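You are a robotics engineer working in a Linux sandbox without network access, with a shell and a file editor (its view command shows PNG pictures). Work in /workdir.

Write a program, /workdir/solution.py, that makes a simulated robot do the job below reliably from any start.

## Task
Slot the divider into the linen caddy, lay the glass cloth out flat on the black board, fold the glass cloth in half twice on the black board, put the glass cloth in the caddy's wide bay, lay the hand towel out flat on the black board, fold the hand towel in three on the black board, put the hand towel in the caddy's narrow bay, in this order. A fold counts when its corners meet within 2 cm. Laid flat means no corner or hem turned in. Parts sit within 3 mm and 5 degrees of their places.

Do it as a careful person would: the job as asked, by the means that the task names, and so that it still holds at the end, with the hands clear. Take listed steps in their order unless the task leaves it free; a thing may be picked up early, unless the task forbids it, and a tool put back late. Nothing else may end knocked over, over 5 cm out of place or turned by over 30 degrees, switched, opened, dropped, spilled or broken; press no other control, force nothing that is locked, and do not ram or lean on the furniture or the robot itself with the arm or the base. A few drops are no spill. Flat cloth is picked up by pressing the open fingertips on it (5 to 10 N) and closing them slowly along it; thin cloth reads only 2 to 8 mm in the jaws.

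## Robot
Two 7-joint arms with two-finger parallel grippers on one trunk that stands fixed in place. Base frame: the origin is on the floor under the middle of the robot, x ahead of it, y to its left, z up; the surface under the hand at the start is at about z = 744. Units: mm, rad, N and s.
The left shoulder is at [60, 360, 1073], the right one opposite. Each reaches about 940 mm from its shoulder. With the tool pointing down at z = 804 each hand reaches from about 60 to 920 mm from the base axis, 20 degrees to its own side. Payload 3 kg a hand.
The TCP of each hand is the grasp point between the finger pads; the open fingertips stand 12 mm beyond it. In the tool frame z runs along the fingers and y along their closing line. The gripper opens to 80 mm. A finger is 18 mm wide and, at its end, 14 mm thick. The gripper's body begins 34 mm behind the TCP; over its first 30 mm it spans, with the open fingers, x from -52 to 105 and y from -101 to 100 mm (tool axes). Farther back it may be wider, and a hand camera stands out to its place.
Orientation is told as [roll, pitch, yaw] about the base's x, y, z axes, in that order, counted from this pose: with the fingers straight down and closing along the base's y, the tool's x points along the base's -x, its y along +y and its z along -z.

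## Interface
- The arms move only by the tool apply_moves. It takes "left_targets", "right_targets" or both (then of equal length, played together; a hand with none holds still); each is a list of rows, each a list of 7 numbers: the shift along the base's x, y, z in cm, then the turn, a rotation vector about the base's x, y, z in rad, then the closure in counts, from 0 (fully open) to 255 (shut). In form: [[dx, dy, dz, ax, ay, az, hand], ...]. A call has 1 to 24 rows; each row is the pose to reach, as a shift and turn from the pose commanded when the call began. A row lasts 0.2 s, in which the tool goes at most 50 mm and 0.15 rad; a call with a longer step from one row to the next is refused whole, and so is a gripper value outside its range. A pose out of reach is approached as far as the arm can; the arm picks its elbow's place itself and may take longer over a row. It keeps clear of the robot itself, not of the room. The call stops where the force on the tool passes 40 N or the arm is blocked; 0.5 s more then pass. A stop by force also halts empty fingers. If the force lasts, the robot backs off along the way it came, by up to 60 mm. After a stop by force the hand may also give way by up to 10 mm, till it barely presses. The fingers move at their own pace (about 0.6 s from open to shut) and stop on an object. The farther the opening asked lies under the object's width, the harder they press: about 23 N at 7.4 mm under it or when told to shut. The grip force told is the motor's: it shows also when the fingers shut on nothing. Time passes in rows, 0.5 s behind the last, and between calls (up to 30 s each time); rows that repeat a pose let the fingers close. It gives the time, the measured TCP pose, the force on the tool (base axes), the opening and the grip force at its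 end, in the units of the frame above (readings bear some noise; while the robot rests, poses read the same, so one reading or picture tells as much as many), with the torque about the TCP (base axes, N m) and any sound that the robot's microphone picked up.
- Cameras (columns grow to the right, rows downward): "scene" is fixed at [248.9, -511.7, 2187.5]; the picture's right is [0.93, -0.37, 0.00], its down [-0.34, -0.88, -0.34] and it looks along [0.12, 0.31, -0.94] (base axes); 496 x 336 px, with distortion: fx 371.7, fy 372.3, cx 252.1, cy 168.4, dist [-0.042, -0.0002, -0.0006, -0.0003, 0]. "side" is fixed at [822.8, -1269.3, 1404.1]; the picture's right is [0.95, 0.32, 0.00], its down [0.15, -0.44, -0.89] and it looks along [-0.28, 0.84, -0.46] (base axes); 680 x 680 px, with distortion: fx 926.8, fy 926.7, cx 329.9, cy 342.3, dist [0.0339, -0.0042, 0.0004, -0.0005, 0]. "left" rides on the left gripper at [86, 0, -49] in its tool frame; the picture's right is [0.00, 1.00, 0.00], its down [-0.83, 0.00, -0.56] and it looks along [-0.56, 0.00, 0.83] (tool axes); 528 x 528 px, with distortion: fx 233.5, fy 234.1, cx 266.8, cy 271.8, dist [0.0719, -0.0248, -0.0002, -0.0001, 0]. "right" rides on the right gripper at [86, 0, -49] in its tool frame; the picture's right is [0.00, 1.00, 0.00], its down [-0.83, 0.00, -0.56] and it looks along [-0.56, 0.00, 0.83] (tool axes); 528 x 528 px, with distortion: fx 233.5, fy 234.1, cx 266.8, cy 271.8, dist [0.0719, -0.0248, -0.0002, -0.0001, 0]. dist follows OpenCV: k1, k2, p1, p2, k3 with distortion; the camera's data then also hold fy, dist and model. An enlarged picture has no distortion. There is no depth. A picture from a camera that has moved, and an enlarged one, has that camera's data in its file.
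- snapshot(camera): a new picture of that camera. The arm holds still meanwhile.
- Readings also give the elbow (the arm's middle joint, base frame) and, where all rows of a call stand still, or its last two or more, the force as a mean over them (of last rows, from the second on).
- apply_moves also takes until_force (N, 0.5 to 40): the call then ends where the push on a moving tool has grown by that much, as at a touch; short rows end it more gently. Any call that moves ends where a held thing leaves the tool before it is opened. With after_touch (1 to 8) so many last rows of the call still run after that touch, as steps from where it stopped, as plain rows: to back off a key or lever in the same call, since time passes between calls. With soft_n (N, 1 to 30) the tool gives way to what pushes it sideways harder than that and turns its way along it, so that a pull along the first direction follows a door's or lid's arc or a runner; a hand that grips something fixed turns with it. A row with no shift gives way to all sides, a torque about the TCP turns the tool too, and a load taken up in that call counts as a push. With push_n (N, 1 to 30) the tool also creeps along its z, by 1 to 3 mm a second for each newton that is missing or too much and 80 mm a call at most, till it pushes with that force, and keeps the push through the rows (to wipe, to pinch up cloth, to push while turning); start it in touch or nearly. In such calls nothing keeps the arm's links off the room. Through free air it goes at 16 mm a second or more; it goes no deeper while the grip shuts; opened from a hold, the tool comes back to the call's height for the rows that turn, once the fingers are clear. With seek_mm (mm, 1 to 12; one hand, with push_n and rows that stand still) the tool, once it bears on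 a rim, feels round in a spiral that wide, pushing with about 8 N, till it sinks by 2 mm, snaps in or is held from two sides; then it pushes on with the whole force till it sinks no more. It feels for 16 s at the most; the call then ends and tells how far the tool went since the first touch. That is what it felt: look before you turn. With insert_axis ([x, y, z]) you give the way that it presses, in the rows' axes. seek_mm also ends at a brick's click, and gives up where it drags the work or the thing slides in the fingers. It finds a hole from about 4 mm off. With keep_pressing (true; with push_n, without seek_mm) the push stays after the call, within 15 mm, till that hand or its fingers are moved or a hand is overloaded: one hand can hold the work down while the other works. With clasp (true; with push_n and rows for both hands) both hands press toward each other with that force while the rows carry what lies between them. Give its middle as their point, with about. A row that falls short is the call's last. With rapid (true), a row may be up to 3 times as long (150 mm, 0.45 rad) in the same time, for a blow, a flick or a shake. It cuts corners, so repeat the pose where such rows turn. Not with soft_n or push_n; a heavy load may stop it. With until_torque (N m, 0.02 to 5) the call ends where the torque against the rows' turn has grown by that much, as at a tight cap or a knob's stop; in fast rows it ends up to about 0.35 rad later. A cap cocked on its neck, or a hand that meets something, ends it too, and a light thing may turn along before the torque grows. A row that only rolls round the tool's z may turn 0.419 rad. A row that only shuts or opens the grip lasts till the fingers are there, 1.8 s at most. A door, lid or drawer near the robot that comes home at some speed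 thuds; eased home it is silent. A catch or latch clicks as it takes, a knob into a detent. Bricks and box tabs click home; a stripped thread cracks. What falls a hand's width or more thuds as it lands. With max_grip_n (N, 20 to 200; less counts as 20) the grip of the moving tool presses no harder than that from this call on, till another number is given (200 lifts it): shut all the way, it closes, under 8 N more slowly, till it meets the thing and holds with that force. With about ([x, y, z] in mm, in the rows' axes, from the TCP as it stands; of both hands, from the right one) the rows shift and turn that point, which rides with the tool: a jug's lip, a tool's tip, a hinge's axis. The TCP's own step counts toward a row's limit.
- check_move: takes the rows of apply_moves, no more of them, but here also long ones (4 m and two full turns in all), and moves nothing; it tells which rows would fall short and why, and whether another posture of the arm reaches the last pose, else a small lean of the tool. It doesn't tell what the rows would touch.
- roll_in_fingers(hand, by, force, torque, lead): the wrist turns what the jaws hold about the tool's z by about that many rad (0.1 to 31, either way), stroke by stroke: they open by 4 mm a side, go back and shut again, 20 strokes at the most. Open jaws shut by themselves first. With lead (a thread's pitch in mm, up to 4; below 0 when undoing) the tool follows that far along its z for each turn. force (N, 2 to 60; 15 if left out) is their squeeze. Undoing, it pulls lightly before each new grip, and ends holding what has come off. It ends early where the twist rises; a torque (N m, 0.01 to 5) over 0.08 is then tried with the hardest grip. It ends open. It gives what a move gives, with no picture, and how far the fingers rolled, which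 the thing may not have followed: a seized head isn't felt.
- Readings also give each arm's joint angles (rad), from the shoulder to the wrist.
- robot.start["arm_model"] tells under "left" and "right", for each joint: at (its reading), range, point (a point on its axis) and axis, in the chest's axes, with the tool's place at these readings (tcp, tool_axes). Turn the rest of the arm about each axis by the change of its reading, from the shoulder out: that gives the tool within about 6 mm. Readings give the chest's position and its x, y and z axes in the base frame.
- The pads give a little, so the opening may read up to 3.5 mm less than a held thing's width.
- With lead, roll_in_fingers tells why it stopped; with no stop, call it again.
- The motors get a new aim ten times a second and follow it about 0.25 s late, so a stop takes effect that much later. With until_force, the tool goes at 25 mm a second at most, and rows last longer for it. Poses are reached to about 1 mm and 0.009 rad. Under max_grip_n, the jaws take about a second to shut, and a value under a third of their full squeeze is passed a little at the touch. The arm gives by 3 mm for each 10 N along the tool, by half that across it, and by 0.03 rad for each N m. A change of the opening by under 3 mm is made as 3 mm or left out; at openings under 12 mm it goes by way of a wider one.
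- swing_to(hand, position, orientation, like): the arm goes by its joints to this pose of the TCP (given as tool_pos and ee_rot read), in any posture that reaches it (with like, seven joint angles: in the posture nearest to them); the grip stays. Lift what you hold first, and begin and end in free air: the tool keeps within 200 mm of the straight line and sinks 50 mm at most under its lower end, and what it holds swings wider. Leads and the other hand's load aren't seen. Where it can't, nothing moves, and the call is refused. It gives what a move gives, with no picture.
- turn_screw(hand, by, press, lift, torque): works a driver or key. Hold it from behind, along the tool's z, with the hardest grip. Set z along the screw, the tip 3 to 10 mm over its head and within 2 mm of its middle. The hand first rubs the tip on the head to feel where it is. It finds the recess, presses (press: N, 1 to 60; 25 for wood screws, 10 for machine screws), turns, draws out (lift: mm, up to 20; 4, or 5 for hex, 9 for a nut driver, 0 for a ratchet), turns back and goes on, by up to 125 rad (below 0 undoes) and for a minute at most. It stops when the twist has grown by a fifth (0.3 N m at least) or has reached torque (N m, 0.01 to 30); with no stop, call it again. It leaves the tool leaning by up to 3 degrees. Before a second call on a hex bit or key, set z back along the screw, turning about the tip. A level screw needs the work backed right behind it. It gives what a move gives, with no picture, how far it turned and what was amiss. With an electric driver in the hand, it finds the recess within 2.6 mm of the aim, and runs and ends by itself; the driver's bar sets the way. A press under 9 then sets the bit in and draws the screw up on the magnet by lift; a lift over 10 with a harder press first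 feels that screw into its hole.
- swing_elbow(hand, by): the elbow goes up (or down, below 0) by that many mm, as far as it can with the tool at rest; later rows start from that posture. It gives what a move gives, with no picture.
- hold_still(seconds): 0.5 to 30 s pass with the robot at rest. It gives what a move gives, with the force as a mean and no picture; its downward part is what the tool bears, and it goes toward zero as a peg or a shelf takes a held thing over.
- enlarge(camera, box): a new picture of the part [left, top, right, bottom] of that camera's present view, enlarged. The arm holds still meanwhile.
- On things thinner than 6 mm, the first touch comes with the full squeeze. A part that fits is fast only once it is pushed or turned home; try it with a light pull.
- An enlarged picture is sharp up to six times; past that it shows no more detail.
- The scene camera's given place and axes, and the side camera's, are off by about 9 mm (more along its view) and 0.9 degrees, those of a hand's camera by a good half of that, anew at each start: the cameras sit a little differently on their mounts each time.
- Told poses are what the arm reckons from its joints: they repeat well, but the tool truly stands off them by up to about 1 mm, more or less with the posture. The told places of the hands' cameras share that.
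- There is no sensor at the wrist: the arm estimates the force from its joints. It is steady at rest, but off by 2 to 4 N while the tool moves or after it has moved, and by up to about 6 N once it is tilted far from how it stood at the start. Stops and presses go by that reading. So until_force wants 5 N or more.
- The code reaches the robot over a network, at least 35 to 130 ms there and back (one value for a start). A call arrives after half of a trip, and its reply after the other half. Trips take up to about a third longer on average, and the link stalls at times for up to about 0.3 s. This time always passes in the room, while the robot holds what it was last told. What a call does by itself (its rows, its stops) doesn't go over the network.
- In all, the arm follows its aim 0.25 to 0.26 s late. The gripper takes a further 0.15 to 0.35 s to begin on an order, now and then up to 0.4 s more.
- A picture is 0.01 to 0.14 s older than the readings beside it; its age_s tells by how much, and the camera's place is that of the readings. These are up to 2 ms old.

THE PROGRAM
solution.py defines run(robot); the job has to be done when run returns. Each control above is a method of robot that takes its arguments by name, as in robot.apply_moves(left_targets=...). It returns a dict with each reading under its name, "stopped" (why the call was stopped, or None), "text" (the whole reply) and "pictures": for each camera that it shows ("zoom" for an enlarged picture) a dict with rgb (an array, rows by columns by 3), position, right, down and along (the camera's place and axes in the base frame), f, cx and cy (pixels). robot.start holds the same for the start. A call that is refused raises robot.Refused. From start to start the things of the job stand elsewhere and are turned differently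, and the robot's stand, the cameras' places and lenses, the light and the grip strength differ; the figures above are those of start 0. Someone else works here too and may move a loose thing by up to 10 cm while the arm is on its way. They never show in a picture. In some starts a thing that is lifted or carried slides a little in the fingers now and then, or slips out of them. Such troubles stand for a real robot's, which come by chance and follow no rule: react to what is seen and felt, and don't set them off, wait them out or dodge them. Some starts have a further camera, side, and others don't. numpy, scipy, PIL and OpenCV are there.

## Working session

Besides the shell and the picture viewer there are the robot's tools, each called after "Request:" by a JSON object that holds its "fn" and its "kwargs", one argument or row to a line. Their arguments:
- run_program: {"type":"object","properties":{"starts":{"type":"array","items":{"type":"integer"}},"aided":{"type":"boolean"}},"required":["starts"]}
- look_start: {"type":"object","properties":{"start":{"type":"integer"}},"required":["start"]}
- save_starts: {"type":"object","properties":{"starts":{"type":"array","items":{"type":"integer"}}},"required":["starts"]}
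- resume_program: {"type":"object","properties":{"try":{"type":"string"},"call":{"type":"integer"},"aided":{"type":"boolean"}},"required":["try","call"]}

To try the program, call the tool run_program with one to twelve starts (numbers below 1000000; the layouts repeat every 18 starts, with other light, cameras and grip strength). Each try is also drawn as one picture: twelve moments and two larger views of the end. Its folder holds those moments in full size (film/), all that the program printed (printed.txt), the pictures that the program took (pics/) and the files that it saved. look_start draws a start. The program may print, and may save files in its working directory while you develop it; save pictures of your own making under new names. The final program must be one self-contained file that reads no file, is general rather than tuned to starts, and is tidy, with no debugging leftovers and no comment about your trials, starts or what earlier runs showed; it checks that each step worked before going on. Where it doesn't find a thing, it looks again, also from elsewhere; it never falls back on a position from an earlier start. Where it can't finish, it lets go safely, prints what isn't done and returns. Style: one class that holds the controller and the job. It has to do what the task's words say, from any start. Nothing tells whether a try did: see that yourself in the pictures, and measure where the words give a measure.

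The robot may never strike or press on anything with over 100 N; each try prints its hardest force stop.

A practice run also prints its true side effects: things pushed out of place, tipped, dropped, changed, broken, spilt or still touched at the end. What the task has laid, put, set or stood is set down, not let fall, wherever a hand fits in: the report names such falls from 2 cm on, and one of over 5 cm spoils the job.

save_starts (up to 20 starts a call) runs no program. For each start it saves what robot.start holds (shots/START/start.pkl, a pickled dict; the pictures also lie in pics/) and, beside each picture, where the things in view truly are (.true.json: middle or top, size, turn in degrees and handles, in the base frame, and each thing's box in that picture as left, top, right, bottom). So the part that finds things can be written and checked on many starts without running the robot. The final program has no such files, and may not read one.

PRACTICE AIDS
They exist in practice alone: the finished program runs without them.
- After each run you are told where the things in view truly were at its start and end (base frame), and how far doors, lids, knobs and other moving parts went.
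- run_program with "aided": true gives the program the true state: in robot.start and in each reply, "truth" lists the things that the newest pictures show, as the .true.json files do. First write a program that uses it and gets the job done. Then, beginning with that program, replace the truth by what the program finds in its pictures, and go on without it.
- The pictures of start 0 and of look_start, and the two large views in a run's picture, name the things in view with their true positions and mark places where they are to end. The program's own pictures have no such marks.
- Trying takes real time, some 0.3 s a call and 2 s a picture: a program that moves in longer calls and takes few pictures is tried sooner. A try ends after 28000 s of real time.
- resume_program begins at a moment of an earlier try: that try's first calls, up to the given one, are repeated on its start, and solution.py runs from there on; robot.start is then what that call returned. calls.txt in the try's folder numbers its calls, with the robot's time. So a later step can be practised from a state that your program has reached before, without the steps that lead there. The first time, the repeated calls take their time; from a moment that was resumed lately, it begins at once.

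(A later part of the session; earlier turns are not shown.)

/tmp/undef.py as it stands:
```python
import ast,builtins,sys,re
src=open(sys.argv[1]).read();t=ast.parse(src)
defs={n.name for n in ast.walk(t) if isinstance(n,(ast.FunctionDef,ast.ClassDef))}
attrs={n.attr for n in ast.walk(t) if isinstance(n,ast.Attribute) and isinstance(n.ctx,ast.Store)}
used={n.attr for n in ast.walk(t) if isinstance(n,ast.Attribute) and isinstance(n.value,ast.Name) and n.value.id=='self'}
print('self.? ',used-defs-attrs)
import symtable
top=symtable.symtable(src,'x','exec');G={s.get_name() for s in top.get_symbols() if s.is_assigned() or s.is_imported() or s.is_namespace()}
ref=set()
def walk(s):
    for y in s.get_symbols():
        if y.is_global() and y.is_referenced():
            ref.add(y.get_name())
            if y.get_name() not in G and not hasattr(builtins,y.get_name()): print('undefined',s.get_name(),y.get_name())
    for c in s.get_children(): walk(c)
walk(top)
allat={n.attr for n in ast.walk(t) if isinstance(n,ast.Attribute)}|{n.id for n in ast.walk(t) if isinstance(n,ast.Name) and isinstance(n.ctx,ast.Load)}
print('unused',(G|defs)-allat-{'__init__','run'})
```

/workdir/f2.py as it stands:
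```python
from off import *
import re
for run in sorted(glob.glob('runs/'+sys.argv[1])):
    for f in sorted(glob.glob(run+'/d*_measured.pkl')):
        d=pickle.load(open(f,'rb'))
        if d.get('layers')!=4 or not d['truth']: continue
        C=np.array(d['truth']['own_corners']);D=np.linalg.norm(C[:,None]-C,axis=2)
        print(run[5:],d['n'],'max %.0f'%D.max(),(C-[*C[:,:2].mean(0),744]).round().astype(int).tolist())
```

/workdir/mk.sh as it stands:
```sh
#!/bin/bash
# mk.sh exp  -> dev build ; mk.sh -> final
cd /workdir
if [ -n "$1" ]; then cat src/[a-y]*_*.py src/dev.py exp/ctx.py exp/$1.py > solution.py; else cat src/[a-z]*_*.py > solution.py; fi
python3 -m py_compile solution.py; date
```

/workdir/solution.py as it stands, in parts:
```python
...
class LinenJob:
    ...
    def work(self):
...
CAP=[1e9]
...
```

View /workdir/view/a.png

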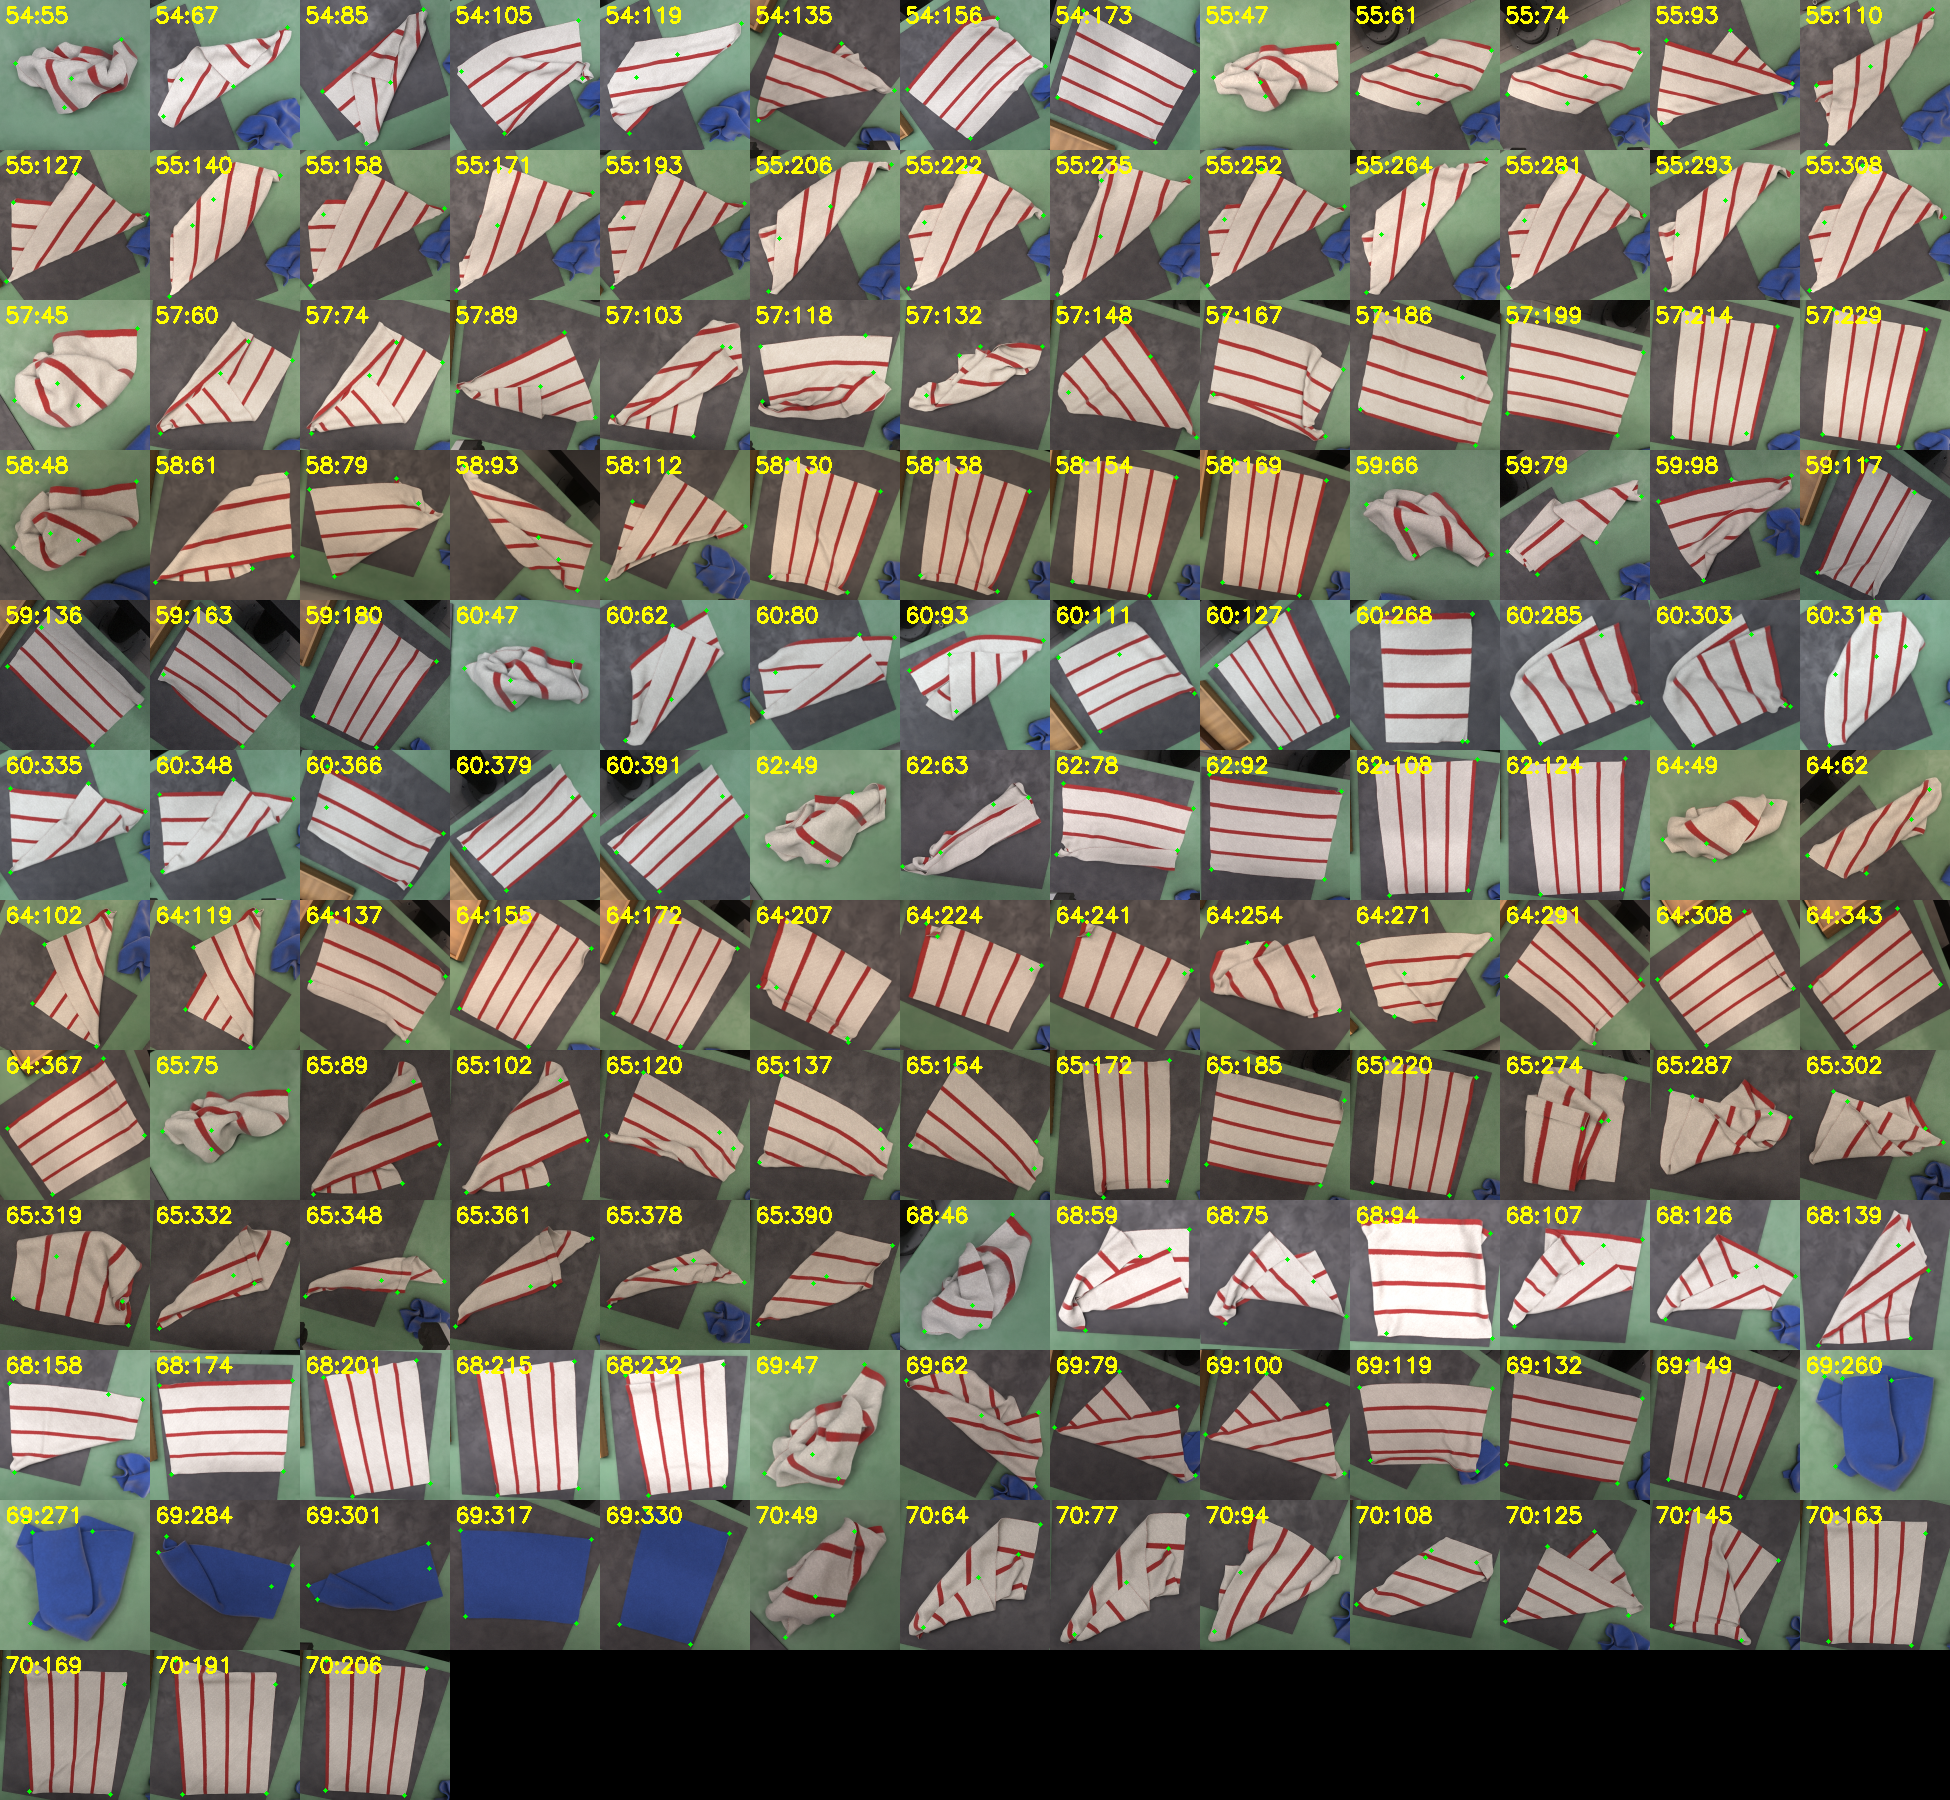

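```bash
cd /workdir && cat > exp/e21.py <<'E'
VAR=0
CAP[0]=3600
class Exp(Dev):
    sidepics=();tries=16;rounds=3;leeway=80
    def main(s):
        s.work()
E
./mk.sh e21 && python3 /tmp/undef.py solution.py; rm -rf src_b99; cp -r src src_b99
```

```text
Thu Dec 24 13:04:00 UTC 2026
self.?  {'goals', 'yaw', 'tries', 'rounds', '_replace', 'leeway', 'at', 'closing', 'flipcost'}
unused {'__getattr__', 'restore', 'jaws', 'json', 'VAR'}
```

Request:
{"fn": "run_program", "kwargs": {
  "starts": [72,73,75,76,77,78,80,82,86,87,88,89],
  "aided": true
}}

```text
start 72: the program ran to its end; ended at 525 s after 336 calls; force stops 0; side effects: none; picture: runs/099_start72/film.png
truly, at the start (base frame, mm): divider middle [644.0, -396.0, 766.0], turned 7.0 degrees; glass cloth middle [469.0, 423.0, 774.0], its own corners [[475.0, 414.0, 741.0], [467.0, 313.0, 750.0], [531.0, 410.0, 741.0], [395.0, 489.0, 741.0]], 13% lying open; black board top [525.0, 28.0, 744.0], turned -90.0 degrees; caddy's wide bay top [430.0, -486.0, 746.0], turned -90.0 degrees; hand towel middle [700.0, 366.0, 762.0], its own corners [[729.0, 361.0, 743.0], [747.0, 269.0, 770.0], [781.0, 346.0, 762.0], [716.0, 499.0, 747.0]], 31% lying open; caddy's narrow bay top [430.0, -301.0, 746.0], turned -90.0 degrees; linen caddy middle [430.0, -405.0, 767.0], turned -90.0 degrees
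truly, at the end (base frame, mm): divider middle [431.0, -382.0, 772.0], turned -90.0 degrees; glass cloth middle [406.0, -479.0, 753.0], its own corners [[489.0, -568.0, 759.0], [469.0, -532.0, 747.0], [498.0, -550.0, 747.0], [496.0, -569.0, 753.0]], 25% lying open; black board top [525.0, 28.0, 744.0], turned -90.0 degrees; caddy's wide bay top [430.0, -486.0, 746.0], turned -90.0 degrees; hand towel middle [457.0, -304.0, 758.0], its own corners [[570.0, -229.0, 749.0], [329.0, -254.0, 754.0], [347.0, -329.0, 763.0], [572.0, -295.0, 766.0]], 33% lying open; caddy's narrow bay top [430.0, -301.0, 746.0], turned -90.0 degrees; linen caddy middle [430.0, -405.0, 767.0], turned -90.0 degrees

start 73: the program ran to its end; ended at 592 s after 368 calls; force stops 3, the hardest at 40 N; side effects: none; picture: runs/099_start73/film.png
truly, at the start (base frame, mm): divider middle [819.0, -449.0, 766.0], turned -4.0 degrees; glass cloth middle [584.0, 359.0, 769.0], its own corners [[599.0, 344.0, 741.0], [591.0, 248.0, 748.0], [627.0, 354.0, 741.0], [517.0, 497.0, 741.0]], 17% lying open; black board top [675.0, -22.0, 744.0], turned -90.0 degrees; caddy's wide bay top [580.0, -536.0, 746.0], turned -90.0 degrees; hand towel middle [802.0, 304.0, 761.0], its own corners [[829.0, 296.0, 743.0], [851.0, 204.0, 771.0], [877.0, 267.0, 758.0], [822.0, 449.0, 749.0]], 32% lying open; caddy's narrow bay top [580.0, -351.0, 746.0], turned -90.0 degrees; linen caddy middle [580.0, -455.0, 767.0], turned -90.0 degrees
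truly, at the end (base frame, mm): divider middle [578.0, -432.0, 772.0], turned -90.0 degrees; glass cloth middle [591.0, -545.0, 758.0], its own corners [[477.0, -452.0, 748.0], [483.0, -471.0, 747.0], [580.0, -501.0, 747.0], [514.0, -482.0, 761.0]], 27% lying open; black board top [675.0, -22.0, 744.0], turned -90.0 degrees; caddy's wide bay top [578.0, -536.0, 746.0], turned -90.0 degrees; hand towel middle [605.0, -361.0, 758.0], its own corners [[496.0, -376.0, 771.0], [720.0, -407.0, 751.0], [718.0, -300.0, 758.0], [489.0, -303.0, 752.0]], 32% lying open; caddy's narrow bay top [578.0, -351.0, 746.0], turned -90.0 degrees; linen caddy middle [578.0, -455.0, 767.0], turned -90.0 degrees

start 75: the program ran to its end; ended at 1050 s after 578 calls; force stops 4, the hardest at 40 N; side effects: none; picture: runs/099_start75/film.png
truly, at the start (base frame, mm): divider middle [766.0, -662.0, 766.0], turned 17.0 degrees; glass cloth middle [536.0, 72.0, 767.0], its own corners [[537.0, 54.0, 741.0], [525.0, -35.0, 741.0], [593.0, 70.0, 741.0], [522.0, 232.0, 741.0]], 22% lying open; black board top [625.0, -272.0, 744.0], turned -90.0 degrees; caddy's wide bay top [530.0, -786.0, 746.0], turned -90.0 degrees; hand towel middle [787.0, 94.0, 760.0], its own corners [[818.0, 95.0, 743.0], [868.0, 20.0, 772.0], [872.0, 62.0, 761.0], [744.0, 236.0, 749.0]], 31% lying open; caddy's narrow bay top [530.0, -601.0, 746.0], turned -90.0 degrees; linen caddy middle [530.0, -705.0, 767.0], turned -90.0 degrees
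truly, at the end (base frame, mm): divider middle [530.0, -684.0, 772.0], turned 90.0 degrees; glass cloth middle [621.0, -192.0, 750.0], its own corners [[676.0, -301.0, 745.0], [646.0, -266.0, 780.0], [689.0, -282.0, 767.0], [676.0, -300.0, 758.0]], 26% lying open; black board top [625.0, -272.0, 744.0], turned -90.0 degrees; caddy's wide bay top [529.0, -788.0, 746.0], turned -90.0 degrees; hand towel middle [787.0, 93.0, 760.0], its own corners [[818.0, 95.0, 743.0], [869.0, 21.0, 772.0], [872.0, 62.0, 761.0], [744.0, 236.0, 749.0]], 31% lying open; caddy's narrow bay top [530.0, -603.0, 746.0], turned -90.0 degrees

start 76: the program ran to its end; ended at 938 s after 625 calls; force stops 9, the hardest at 40 N; side effects: none; picture: runs/099_start76/film.png
truly, at the start (base frame, mm): divider middle [677.0, -632.0, 766.0], turned -24.0 degrees; glass cloth middle [413.0, 121.0, 767.0], its own corners [[418.0, 93.0, 745.0], [396.0, 17.0, 745.0], [463.0, 130.0, 741.0], [436.0, 281.0, 741.0]], 20% lying open; black board top [525.0, -222.0, 744.0], turned -90.0 degrees; caddy's wide bay top [430.0, -736.0, 746.0], turned -90.0 degrees; hand towel middle [635.0, 142.0, 761.0], its own corners [[659.0, 127.0, 743.0], [646.0, 34.0, 772.0], [691.0, 70.0, 756.0], [705.0, 257.0, 749.0]], 30% lying open; caddy's narrow bay top [430.0, -551.0, 746.0], turned -90.0 degrees
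truly, at the end (base frame, mm): divider middle [430.0, -630.0, 772.0], turned -90.0 degrees; glass cloth middle [469.0, -139.0, 750.0], its own corners [[386.0, -249.0, 748.0], [398.0, -249.0, 745.0], [396.0, -231.0, 746.0], [399.0, -227.0, 765.0]], 26% lying open; black board top [525.0, -222.0, 744.0], turned -90.0 degrees; caddy's wide bay top [429.0, -734.0, 746.0], turned -90.0 degrees; hand towel middle [635.0, 142.0, 761.0], its own corners [[659.0, 127.0, 743.0], [644.0, 33.0, 771.0], [691.0, 70.0, 756.0], [705.0, 257.0, 749.0]], 30% lying open; caddy's narrow bay top [429.0, -549.0, 746.0], turned -90.0 degrees; linen caddy middle [429.0, -653.0, 767.0], turned -90.0 degrees
Stopped because the glass cloth has been tried 3 times. Not done: lay the glass cloth out flat; fold the glass cloth in half twice; put the glass cloth in the wide bay; lay the hand towel out flat; fold the hand towel in three; put the hand towel in the narrow bay.

start 77: the program ran to its end; ended at 1110 s after 597 calls; force stops 2, the hardest at 40 N; side effects: linen glass cloth is still touched; picture: runs/099_start77/film.png
truly, at the start (base frame, mm): divider middle [681.0, -437.0, 766.0], turned 3.0 degrees; glass cloth middle [505.0, 351.0, 768.0], its own corners [[517.0, 324.0, 745.0], [472.0, 247.0, 745.0], [569.0, 341.0, 741.0], [565.0, 497.0, 743.0]], 15% lying open; black board top [575.0, -22.0, 744.0], turned -90.0 degrees; caddy's wide bay top [480.0, -536.0, 746.0], turned -90.0 degrees; hand towel middle [737.0, 348.0, 757.0], its own corners [[763.0, 327.0, 743.0], [731.0, 230.0, 763.0], [806.0, 263.0, 750.0], [816.0, 477.0, 748.0]], 37% lying open; caddy's narrow bay top [480.0, -351.0, 746.0], turned -90.0 degrees; linen caddy middle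 [480.0, -455.0, 767.0], turned -90.0 degrees
truly, at the end (base frame, mm): divider middle [481.0, -433.0, 772.0], turned -90.0 degrees; glass cloth middle [574.0, -31.0, 746.0], its own corners [[788.0, 129.0, 749.0], [761.0, -181.0, 748.0], [387.0, -197.0, 759.0], [386.0, 106.0, 750.0]], 95% lying open; black board top [575.0, -22.0, 744.0], turned -90.0 degrees; caddy's wide bay top [480.0, -536.0, 746.0], turned -90.0 degrees; hand towel middle [737.0, 348.0, 757.0], its own corners [[763.0, 327.0, 743.0], [731.0, 230.0, 763.0], [806.0, 263.0, 750.0], [816.0, 477.0, 748.0]], 37% lying open; caddy's narrow bay top [480.0, -351.0, 746.0], turned -90.0 degrees; linen caddy middle [480.0, -455.0, 767.0], turned -90.0 degrees

start 78: the program ran to its end; ended at 653 s after 410 calls; force stops 0; side effects: none; picture: runs/099_start78/film.png
truly, at the start (base frame, mm): divider middle [829.0, -372.0, 766.0], turned 25.0 degrees; glass cloth middle [477.0, 387.0, 768.0], its own corners [[490.0, 366.0, 741.0], [478.0, 276.0, 747.0], [532.0, 379.0, 741.0], [437.0, 478.0, 778.0]], 15% lying open; black board top [625.0, 28.0, 744.0], turned -90.0 degrees; caddy's wide bay top [530.0, -486.0, 746.0], turned -90.0 degrees; hand towel middle [790.0, 422.0, 760.0], its own corners [[817.0, 403.0, 743.0], [775.0, 311.0, 765.0], [831.0, 356.0, 760.0], [867.0, 541.0, 749.0]], 31% lying open; caddy's narrow bay top [530.0, -301.0, 746.0], turned -90.0 degrees; linen caddy middle [530.0, -405.0, 767.0], turned -90.0 degrees
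truly, at the end (base frame, mm): divider middle [532.0, -382.0, 772.0], turned -90.0 degrees; glass cloth middle [517.0, -480.0, 753.0], its own corners [[427.0, -553.0, 747.0], [421.0, -554.0, 768.0], [417.0, -567.0, 747.0], [414.0, -545.0, 750.0]], 25% lying open; black board top [625.0, 28.0, 744.0], turned -90.0 degrees; caddy's wide bay top [532.0, -486.0, 746.0], turned -90.0 degrees; hand towel middle [507.0, -300.0, 756.0], its own corners [[619.0, -351.0, 772.0], [389.0, -303.0, 764.0], [406.0, -229.0, 766.0], [644.0, -260.0, 752.0]], 34% lying open; caddy's narrow bay top [532.0, -301.0, 746.0], turned -90.0 degrees; linen caddy middle [532.0, -405.0, 767.0], turned -90.0 degrees

start 80: the program ran to its end; ended at 600 s after 412 calls; force stops 1, the hardest at 40 N; side effects: none; picture: runs/099_start80/film.png
truly, at the start (base frame, mm): divider middle [725.0, -734.0, 766.0], turned -3.0 degrees; glass cloth middle [487.0, 71.0, 767.0], its own corners [[503.0, 39.0, 741.0], [466.0, -34.0, 741.0], [548.0, 44.0, 741.0], [466.0, 146.0, 741.0]], 13% lying open; black board top [575.0, -322.0, 744.0], turned -90.0 degrees; caddy's wide bay top [480.0, -836.0, 746.0], turned -90.0 degrees; hand towel middle [747.0, 57.0, 762.0], its own corners [[773.0, 48.0, 743.0], [792.0, -41.0, 771.0], [820.0, 15.0, 763.0], [746.0, 189.0, 745.0]], 27% lying open; caddy's narrow bay top [480.0, -651.0, 746.0], turned -90.0 degrees
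truly, at the end (base frame, mm): divider middle [480.0, -731.0, 772.0], turned -90.0 degrees; glass cloth middle [487.0, -819.0, 759.0], its own corners [[403.0, -899.0, 747.0], [376.0, -921.0, 754.0], [399.0, -904.0, 761.0], [477.0, -813.0, 747.0]], 27% lying open; black board top [575.0, -322.0, 744.0], turned -90.0 degrees; caddy's wide bay top [479.0, -835.0, 746.0], turned -90.0 degrees; hand towel middle [747.0, 57.0, 762.0], its own corners [[773.0, 48.0, 743.0], [792.0, -41.0, 771.0], [820.0, 15.0, 763.0], [746.0, 189.0, 745.0]], 27% lying open; caddy's narrow bay top [480.0, -650.0, 746.0], turned -90.0 degrees; linen caddy middle [480.0, -754.0, 767.0], turned -90.0 degrees
Stopped because the glass cloth has been tried 3 times. Not done: lay the glass cloth out flat; fold the glass cloth in half twice; put the glass cloth in the wide bay; lay the hand towel out flat; fold the hand towel in three; put the hand towel in the narrow bay.

start 82: the program ran to its end; ended at 413 s after 338 calls; force stops 0; side effects: none; picture: runs/099_start82/film.png
truly, at the start (base frame, mm): divider middle [689.0, -471.0, 766.0], turned 0.0 degrees; glass cloth middle [434.0, 329.0, 771.0], its own corners [[458.0, 302.0, 741.0], [445.0, 220.0, 763.0], [493.0, 317.0, 741.0], [393.0, 435.0, 741.0]], 13% lying open; black board top [525.0, -72.0, 744.0], turned -90.0 degrees; caddy's wide bay top [430.0, -586.0, 746.0], turned -90.0 degrees; hand towel middle [696.0, 296.0, 757.0], its own corners [[728.0, 293.0, 743.0], [760.0, 194.0, 759.0], [804.0, 276.0, 756.0], [662.0, 448.0, 748.0]], 36% lying open; caddy's narrow bay top [430.0, -401.0, 746.0], turned -90.0 degrees; linen caddy middle [430.0, -505.0, 767.0], turned -90.0 degrees
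truly, at the end (base frame, mm): divider middle [431.0, -481.0, 772.0], turned -90.0 degrees; glass cloth middle [455.0, 2.0, 750.0], its own corners [[401.0, 120.0, 768.0], [395.0, 117.0, 750.0], [409.0, 112.0, 745.0], [416.0, 50.0, 762.0]], 26% lying open; black board top [525.0, -72.0, 744.0], turned -90.0 degrees; caddy's wide bay top [431.0, -585.0, 746.0], turned -90.0 degrees; hand towel middle [696.0, 296.0, 757.0], its own corners [[728.0, 293.0, 743.0], [760.0, 194.0, 759.0], [804.0, 276.0, 756.0], [662.0, 448.0, 748.0]], 36% lying open; caddy's narrow bay top [431.0, -400.0, 746.0], turned -90.0 degrees; linen caddy middle [431.0, -504.0, 767.0], turned -90.0 degrees
Stopped because the glass cloth has been tried 3 times. Not done: lay the glass cloth out flat; fold the glass cloth in half twice; put the glass cloth in the wide bay; lay the hand towel out flat; fold the hand towel in three; put the hand towel in the narrow bay.

start 86: the program ran to its end; ended at 834 s after 548 calls; force stops 3, the hardest at 40 N; side effects: none; picture: runs/099_start86/film.png
truly, at the start (base frame, mm): divider middle [633.0, -755.0, 766.0], turned -12.0 degrees; glass cloth middle [349.0, 2.0, 770.0], its own corners [[364.0, -18.0, 741.0], [325.0, -104.0, 746.0], [396.0, -36.0, 748.0], [324.0, 135.0, 741.0]], 14% lying open; black board top [525.0, -372.0, 744.0], turned -90.0 degrees; caddy's wide bay top [430.0, -886.0, 746.0], turned -90.0 degrees; hand towel middle [681.0, 52.0, 761.0], its own corners [[706.0, 40.0, 743.0], [715.0, -52.0, 774.0], [757.0, 6.0, 755.0], [732.0, 156.0, 743.0]], 29% lying open; caddy's narrow bay top [430.0, -701.0, 746.0], turned -90.0 degrees
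truly, at the end (base frame, mm): divider middle [428.0, -783.0, 772.0], turned 90.0 degrees; glass cloth middle [459.0, -885.0, 753.0], its own corners [[373.0, -956.0, 747.0], [361.0, -958.0, 769.0], [359.0, -973.0, 747.0], [357.0, -960.0, 748.0]], 26% lying open; black board top [525.0, -372.0, 744.0], turned -90.0 degrees; caddy's wide bay top [427.0, -887.0, 746.0], turned -90.0 degrees; hand towel middle [454.0, -706.0, 757.0], its own corners [[333.0, -659.0, 768.0], [544.0, -729.0, 759.0], [561.0, -774.0, 761.0], [329.0, -748.0, 762.0]], 31% lying open; caddy's narrow bay top [427.0, -702.0, 746.0], turned -90.0 degrees; linen caddy middle [427.0, -806.0, 767.0], turned -90.0 degrees

start 87: the program ran to its end; ended at 424 s after 328 calls; force stops 0; side effects: none; picture: runs/099_start87/film.png
truly, at the start (base frame, mm): divider middle [805.0, -633.0, 766.0], turned -20.0 degrees; glass cloth middle [531.0, 175.0, 768.0], its own corners [[546.0, 149.0, 741.0], [544.0, 69.0, 761.0], [598.0, 175.0, 741.0], [450.0, 274.0, 741.0]], 14% lying open; black board top [625.0, -222.0, 744.0], turned -90.0 degrees; caddy's wide bay top [530.0, -736.0, 746.0], turned -90.0 degrees; hand towel middle [808.0, 131.0, 761.0], its own corners [[830.0, 114.0, 743.0], [801.0, 19.0, 768.0], [858.0, 46.0, 752.0], [887.0, 229.0, 749.0]], 30% lying open; caddy's narrow bay top [530.0, -551.0, 746.0], turned -90.0 degrees; linen caddy middle [530.0, -655.0, 767.0], turned -90.0 degrees
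truly, at the end (base frame, mm): divider middle [532.0, -632.0, 772.0], turned -90.0 degrees; glass cloth middle [481.0, -172.0, 750.0], its own corners [[396.0, -99.0, 750.0], [426.0, -99.0, 785.0], [385.0, -71.0, 766.0], [397.0, -73.0, 750.0]], 27% lying open; black board top [625.0, -222.0, 744.0], turned -90.0 degrees; caddy's wide bay top [531.0, -736.0, 746.0], turned -90.0 degrees; hand towel middle [807.0, 129.0, 761.0], its own corners [[830.0, 114.0, 743.0], [805.0, 17.0, 769.0], [859.0, 46.0, 752.0], [887.0, 229.0, 749.0]], 31% lying open; caddy's narrow bay top [532.0, -551.0, 746.0], turned -90.0 degrees; linen caddy middle [531.0, -655.0, 767.0], turned -90.0 degrees
Stopped because the glass cloth has been tried 3 times. Not done: lay the glass cloth out flat; fold the glass cloth in half twice; put the glass cloth in the wide bay; lay the hand towel out flat; fold the hand towel in three; put the hand towel in the narrow bay.

start 88: the program ran to its end; ended at 429 s after 321 calls; force stops 4, the hardest at 40 N; side effects: none; picture: runs/099_start88/film.png
truly, at the start (base frame, mm): divider middle [708.0, -669.0, 766.0], turned -3.0 degrees; glass cloth middle [409.0, 72.0, 764.0], its own corners [[424.0, 48.0, 741.0], [439.0, -32.0, 768.0], [468.0, 49.0, 741.0], [388.0, 166.0, 741.0]], 14% lying open; black board top [525.0, -272.0, 744.0], turned -90.0 degrees; caddy's wide bay top [430.0, -786.0, 746.0], turned -90.0 degrees; hand towel middle [669.0, 137.0, 760.0], its own corners [[690.0, 123.0, 743.0], [689.0, 28.0, 772.0], [748.0, 72.0, 748.0], [715.0, 274.0, 749.0]], 32% lying open; caddy's narrow bay top [430.0, -601.0, 746.0], turned -90.0 degrees; linen caddy middle [430.0, -705.0, 767.0], turned -90.0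 degrees
truly, at the end (base frame, mm): divider middle [433.0, -683.0, 772.0], turned -90.0 degrees; glass cloth middle [451.0, -190.0, 749.0], its own corners [[376.0, -285.0, 757.0], [377.0, -290.0, 745.0], [385.0, -297.0, 746.0], [373.0, -277.0, 762.0]], 26% lying open; black board top [525.0, -272.0, 744.0], turned -90.0 degrees; caddy's wide bay top [432.0, -787.0, 746.0], turned -90.0 degrees; hand towel middle [669.0, 137.0, 760.0], its own corners [[690.0, 123.0, 743.0], [689.0, 28.0, 772.0], [748.0, 72.0, 748.0], [715.0, 274.0, 749.0]], 32% lying open; caddy's narrow bay top [432.0, -602.0, 746.0], turned -90.0 degrees; linen caddy middle [432.0, -706.0, 767.0], turned -90.0 degrees
Stopped because the glass cloth has been tried 3 times. Not done: lay the glass cloth out flat; fold the glass cloth in half twice; put the glass cloth in the wide bay; lay the hand towel out flat; fold the hand towel in three; put the hand towel in the narrow bay.

start 89: the program ran to its end; ended at 627 s after 376 calls; force stops 0; side effects: none; picture: runs/099_start89/film.png
truly, at the start (base frame, mm): divider middle [849.0, -407.0, 766.0], turned -7.0 degrees; glass cloth middle [556.0, 329.0, 770.0], its own corners [[572.0, 299.0, 741.0], [550.0, 217.0, 743.0], [612.0, 276.0, 753.0], [519.0, 476.0, 741.0]], 15% lying open; black board top [675.0, -22.0, 744.0], turned -90.0 degrees; caddy's wide bay top [580.0, -536.0, 746.0], turned -90.0 degrees; hand towel middle [780.0, 317.0, 762.0], its own corners [[804.0, 306.0, 743.0], [796.0, 213.0, 771.0], [834.0, 250.0, 761.0], [828.0, 444.0, 748.0]], 31% lying open; caddy's narrow bay top [580.0, -351.0, 746.0], turned -90.0 degrees; linen caddy middle [580.0, -455.0, 767.0], turned -90.0 degrees
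truly, at the end (base frame, mm): divider middle [583.0, -432.0, 772.0], turned -90.0 degrees; glass cloth middle [597.0, -543.0, 754.0], its own corners [[507.0, -487.0, 747.0], [525.0, -459.0, 754.0], [503.0, -449.0, 747.0], [514.0, -481.0, 747.0]], 24% lying open; black board top [675.0, -22.0, 744.0], turned -90.0 degrees; caddy's wide bay top [582.0, -536.0, 746.0], turned -90.0 degrees; hand towel middle [561.0, -362.0, 758.0], its own corners [[440.0, -313.0, 749.0], [671.0, -294.0, 770.0], [683.0, -375.0, 770.0], [448.0, -373.0, 761.0]], 31% lying open; caddy's narrow bay top [583.0, -351.0, 746.0], turned -90.0 degrees; linen caddy middle [583.0, -455.0, 767.0], turned -90.0 degrees
```

```bash
cd /workdir; python3 f1.py '099*'; python3 f2.py '099*'; grep -E "TROUBLE|EXC|Error|stowed|behind" runs/099*/log.txt | sed 's/runs.099_start//; s/.log.txt//' | cut -c1-250
```

```text
099_72 154 g flatW305 lowW307 z[1 1] seen a[18. 20.] s[-5. -5.] dw0 |   6  -6  3 |  -2   3 10 err[ 0  5  3 12]
099_72 275 h flatW237 lowW246 z[3 5] seen a[16. -6.] s[-32. -24.] dw-8 | -99  13  7 | -95 -16 10 err[-13  -5 -17   5]
099_73 188 g flatW310 lowW309 z[ 1 11] seen a[ 6. 11.] s[16. 24.] dw-8 |  23   0  3 |  19  -8 -2 err[ 2 -6  6 12]
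099_73 306 h flatW233 lowW244 z[9 9] seen a[20. -2.] s[-28. -16.] dw-12 | -90 -13  1 | -98  10 -4 err[-16  -7 -22   5]
099_75 288 g flatW302 lowW303 z[1 1] seen a[-1.  5.] s[-5. -2.] dw-3 |   9   4  4 |   4  -5  8 err[ 0  1 -1 17]
099_75 487 g flatW309 lowW308 z[1 3] seen a[-4. 14.] s[14. 12.] dw2 |   0 -11 15 |   3  -4 13 err[-19   5   5  19]
099_76 438 g flatW314 lowW309 z[ 4 14] seen a[-20. -17.] s[12.  3.] dw9 |  18  -4  2 |  21  -7  0 err[ 6  7  9 26]
099_78 181 g flatW313 lowW314 z[1 3] seen a[13. -5.] s[-16. -25.] dw9 |  10 -10 17 |  18  -7  3 err[ 2  4  0 17]
099_78 350 h flatW247 lowW248 z[3 6] seen a[13. 22.] s[-3. -5.] dw2 | -108  -4  6 | -105  -2  6 err[-12   3 -15  15]
099_80 225 g flatW310 lowW312 z[1 4] seen a[  8. -12.] s[-26. -27.] dw1 |  24 -12  4 |  10   6  3 err[ 9 -7 -2 17]
099_82 163 g flatW308 lowW280 z[1 1] seen a[10. -7.] s[-15.  10.] dw-26 |  69  -2  0 |   1  14  7 err[13 -8  1  8]
099_86 167 g flatW307 lowW308 z[2 7] seen a[-1. -1.] s[-1. -5.] dw4 |   2   4  6 |   7 -12 15 err[-1 -1  0 13]
099_86 317 h flatW244 lowW248 z[3 4] seen a[nan  6.] s[ nan -23.] dwnan | -106 -13  8 | -99  -2 16 err[-16  -6 -15   0]
099_86 483 h flatW249 lowW248 z[3 6] seen a[-23.  -1.] s[24. 21.] dw2 | -109   7  8 | -92 -18  6 err[-19   3 -14   6]
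099_87 143 g flatW315 lowW313 z[1 1] seen a[-15.   3.] s[33. 26.] dw7 |  20 -12  1 |  16  -2  3 err[-4 -7  6 16]
099_88 178 g flatW305 lowW305 z[1 6] seen a[0. 0.] s[12. 12.] dw0 |   4  -9  5 |   2  -1  7 err[-10   8   6  16]
099_89 156 g flatW308 lowW310 z[1 1] seen a[17. -1.] s[-15. -12.] dw-3 |   0  -2  2 |  27 -15  2 err[ 4 -9  1 14]
099_89 319 h flatW249 lowW247 z[3 3] seen a[ 0. -5.] s[-14. -18.] dw4 | -102  -8 11 | -105   2  9 err[-14   3 -13   8]
099_start72 206 max 22 [[-2, -6, 21], [-2, 3, 1], [-1, 2, 3], [4, 0, 20]]
099_start73 236 max 44 [[-15, -13, 17], [4, -15, 1], [-1, 6, 3], [13, 21, 16]]
099_start75 355 max 234 [[-52, -32, 1], [-54, -26, 10], [154, 79, 4], [-48, -21, 1]]
099_start78 248 max 36 [[2, 7, 1], [-10, 9, 23], [14, -6, 1], [-6, -9, 5]]
099_start80 292 max 77 [[-6, 12, 1], [-31, 9, 5], [42, -15, 8], [-4, -7, 2]]
099_start86 216 max 25 [[-5, 0, 1], [-4, 5, 23], [12, -2, 5], [-2, -4, 5]]
099_start89 205 max 34 [[10, -4, 1], [-10, 16, 20], [-12, -8, 26], [11, -3, 2]]
72:[188 310|1254] DBG behind {'hand': 'left', 'count': 0, 'w': [4.7, 2.3]} [[442, 115, 790], [678, 49, 745], [680, 47, 755], [444, 122, 795]] 0.42
72:[226 367|1509] DBG stowed {'over': np.float64(-7.69), 'size': array([223. , 161.1]), 'was': array([220.1, 154.4]), 'area': np.float64(0.95)} [[489, -568, 759], [469, -532, 747], [498, -550, 747], [496, -569, 753]] 0.25
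72:[335 523|2006] DBG stowed {'over': np.float64(14.18), 'size': array([257. , 126.3]), 'was': array([261.8, 119.7]), 'area': np.float64(0.95)} [[570, -229, 749], [329, -254, 754], [347, -329, 763], [572, -295, 766]] 0.33
73:[218 369|1434] DBG behind {'hand': 'right', 'count': 0, 'w': [5.2, 8.9]} [[717, -120, 815], [474, -94, 745], [468, -74, 747], [713, -92, 790]] 0.43
73:[255 425|1623] DBG stowed {'over': np.float64(3.1), 'size': array([238.4, 179.9]), 'was': array([225.6, 154.7]), 'area': np.float64(1.01)} [[477, -452, 748], [483, -471, 747], [580, -501, 747], [514, -482, 761]] 0.27
73:[367 590|2155] DBG stowed {'over': np.float64(6.2), 'size': array([247.6, 123.9]), 'was': array([261.1, 106. ]), 'area': np.float64(0.99)} [[496, -376, 771], [720, -407, 751], [718, -300, 758], [489, -303, 752]] 0.32
75:[321 604|2140] DBG behind {'hand': 'right', 'count': 26, 'w': [6.2, 8.1]} [[432, -293, 802], [685, -315, 752], [690, -312, 745], [389, -265, 747]] 0.44
75:[337 626|2212] DBG behind {'hand': 'right', 'count': 0, 'w': [2.8, 8.1]} [[393, -282, 745], [644, -300, 817], [642, -301, 801], [397, -272, 745]] 0.42
75:[355 646|2297] TROUBLE the glass cloth isn't folded true
75:[569 1042|3553] DBG behind {'hand': 'right', 'count': 0, 'w': [3.1, 4.2]} [[679, -301, 745], [448, -259, 774], [452, -286, 807], [677, -294, 761]] 0.37
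75:[578 1050|3603] EXC Traceback (most recent call last):
75:    if time.time()-s.t0>CAP[0]: raise TimeoutError
75:TimeoutError
76:[490 844|2281] DBG behind {'hand': 'right', 'count': 0, 'w': [4.7, 8.9]} [[640, -274, 810], [396, -247, 748], [395, -229, 748], [641, -255, 789]] 0.41
76:[552 891|2413] TROUBLE the glass cloth isn't seen
76:[588 915|2466] TROUBLE the glass cloth isn't seen
76:[624 937|2514] TROUBLE the glass cloth isn't seen
77:[333 612|2136] TROUBLE the glass cloth would not lie flat
77:[597 1110|3603] EXC Traceback (most recent call last):
77:    if time.time()-s.t0>CAP[0]: raise TimeoutError
77:TimeoutError
78:[231 384|1476] DBG behind {'hand': 'right', 'count': 0, 'w': [5.1, 4.5]} [[676, -87, 746], [428, -79, 790], [432, -85, 822], [668, -103, 749]] 0.4
78:[268 435|1659] DBG stowed {'over': np.float64(-10.5), 'size': array([218.9, 157.7]), 'was': array([219.7, 154.7]), 'area': np.float64(0.85)} [[427, -553, 747], [421, -554, 768], [417, -567, 747], [414, -545, 750]] 0.25
78:[409 651|2337] DBG stowed {'over': np.float64(0.11), 'size': array([247.3, 122.8]), 'was': array([261.9, 115.1]), 'area': np.float64(0.92)} [[619, -351, 772], [389, -303, 764], [406, -229, 766], [644, -260, 752]] 0.34
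80:[255 457|1709] DBG behind {'hand': 'left', 'count': 28, 'w': [2.5, 5.0]} [[373, -155, 746], [625, -132, 796], [685, -179, 745], [379, -167, 745]] 0.44
80:[273 484|1796] DBG behind {'hand': 'left', 'count': 0, 'w': [3.2, 4.7]} [[396, -142, 745], [624, -129, 804], [633, -155, 776], [398, -159, 745]] 0.4
80:[311 538|2017] DBG stowed {'over': np.float64(2.99), 'size': array([144.8, 179.8]), 'was': array([223.7, 149. ]), 'area': np.float64(0.48)} [[403, -899, 747], [376, -921, 754], [399, -904, 761], [477, -813, 747]] 0.27
80:[311 538|2017] TROUBLE the glass cloth doesn't lie folded in its bay
80:[361 565|2089] TROUBLE the glass cloth would not lie flat
80:[411 597|2163] TROUBLE the glass cloth would not lie flat
82:[204 320|1118] DBG behind {'hand': 'left', 'count': 0, 'w': [2.6, 8.9]} [[639, 89, 796], [398, 117, 752], [411, 112, 745], [636, 24, 782]] 0.42
82:[261 360|1251] TROUBLE the glass cloth isn't seen
82:[297 385|1317] TROUBLE the glass cloth isn't seen
82:[337 411|1384] TROUBLE the glass cloth isn't seen
86:[199 355|1198] DBG behind {'hand': 'right', 'count': 0, 'w': [5.0, 3.8]} [[652, -404, 746], [410, -389, 793], [409, -390, 821], [655, -407, 751]] 0.41
86:[235 405|1489] DBG stowed {'over': np.float64(-0.78), 'size': array([212.2, 153.6]), 'was': array([216.3, 153.6]), 'area': np.float64(0.86)} [[372, -956, 747], [361, -958, 769], [359, -973, 747], [357, -960, 748]] 0.26
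86:[440 671|2205] TROUBLE the folded hand towel can't be taken up whole
86:[547 832|2657] DBG stowed {'over': np.float64(8.84), 'size': array([250.4, 120.9]), 'was': array([258.7, 108.7]), 'area': np.float64(0.96)} [[333, -659, 768], [544, -729, 759], [561, -774, 761], [329, -748, 762]] 0.31
87:[174 300|1092] DBG behind {'hand': 'left', 'count': 30, 'w': [2.4, 1.8]} [[381, -95, 754], [689, -40, 746], [685, -24, 750], [437, -64, 796]] 0.47
87:[190 321|1181] DBG behind {'hand': 'left', 'count': 0, 'w': [4.0, 2.6]} [[397, -98, 750], [646, -58, 781], [641, -23, 795], [401, -72, 752]] 0.42
87:[255 373|1348] TROUBLE the glass cloth isn't seen
87:[291 397|1409] TROUBLE the glass cloth isn't seen
87:[327 423|1465] TROUBLE the glass cloth isn't seen
88:[215 363|1442] DBG behind {'hand': 'right', 'count': 0, 'w': [5.0, 3.0]} [[629, -294, 796], [379, -284, 745], [386, -289, 750], [629, -284, 802]] 0.42
88:[248 388|1521] TROUBLE the caddy isn't seen clearly
88:[284 407|1562] TROUBLE the glass cloth isn't seen
88:[320 428|1611] TROUBLE the glass cloth isn't seen
89:[186 329|1221] DBG behind {'hand': 'right', 'count': 0, 'w': [6.3, 4.3]} [[477, -88, 745], [711, -98, 779], [708, -122, 793], [478, -88, 747]] 0.4
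89:[224 384|1508] DBG stowed {'over': np.float64(-7.21), 'size': array([213.2, 155.7]), 'was': array([220.3, 155. ]), 'area': np.float64(0.86)} [[507, -487, 747], [525, -459, 754], [503, -449, 747], [514, -481, 747]] 0.24
89:[375 625|2268] DBG stowed {'over': np.float64(0.04), 'size': array([248.5, 119. ]), 'was': array([258.9, 114. ]), 'area': np.float64(0.89)} [[440, -313, 749], [671, -294, 770], [683, -375, 770], [448, -373, 761]] 0.31
```

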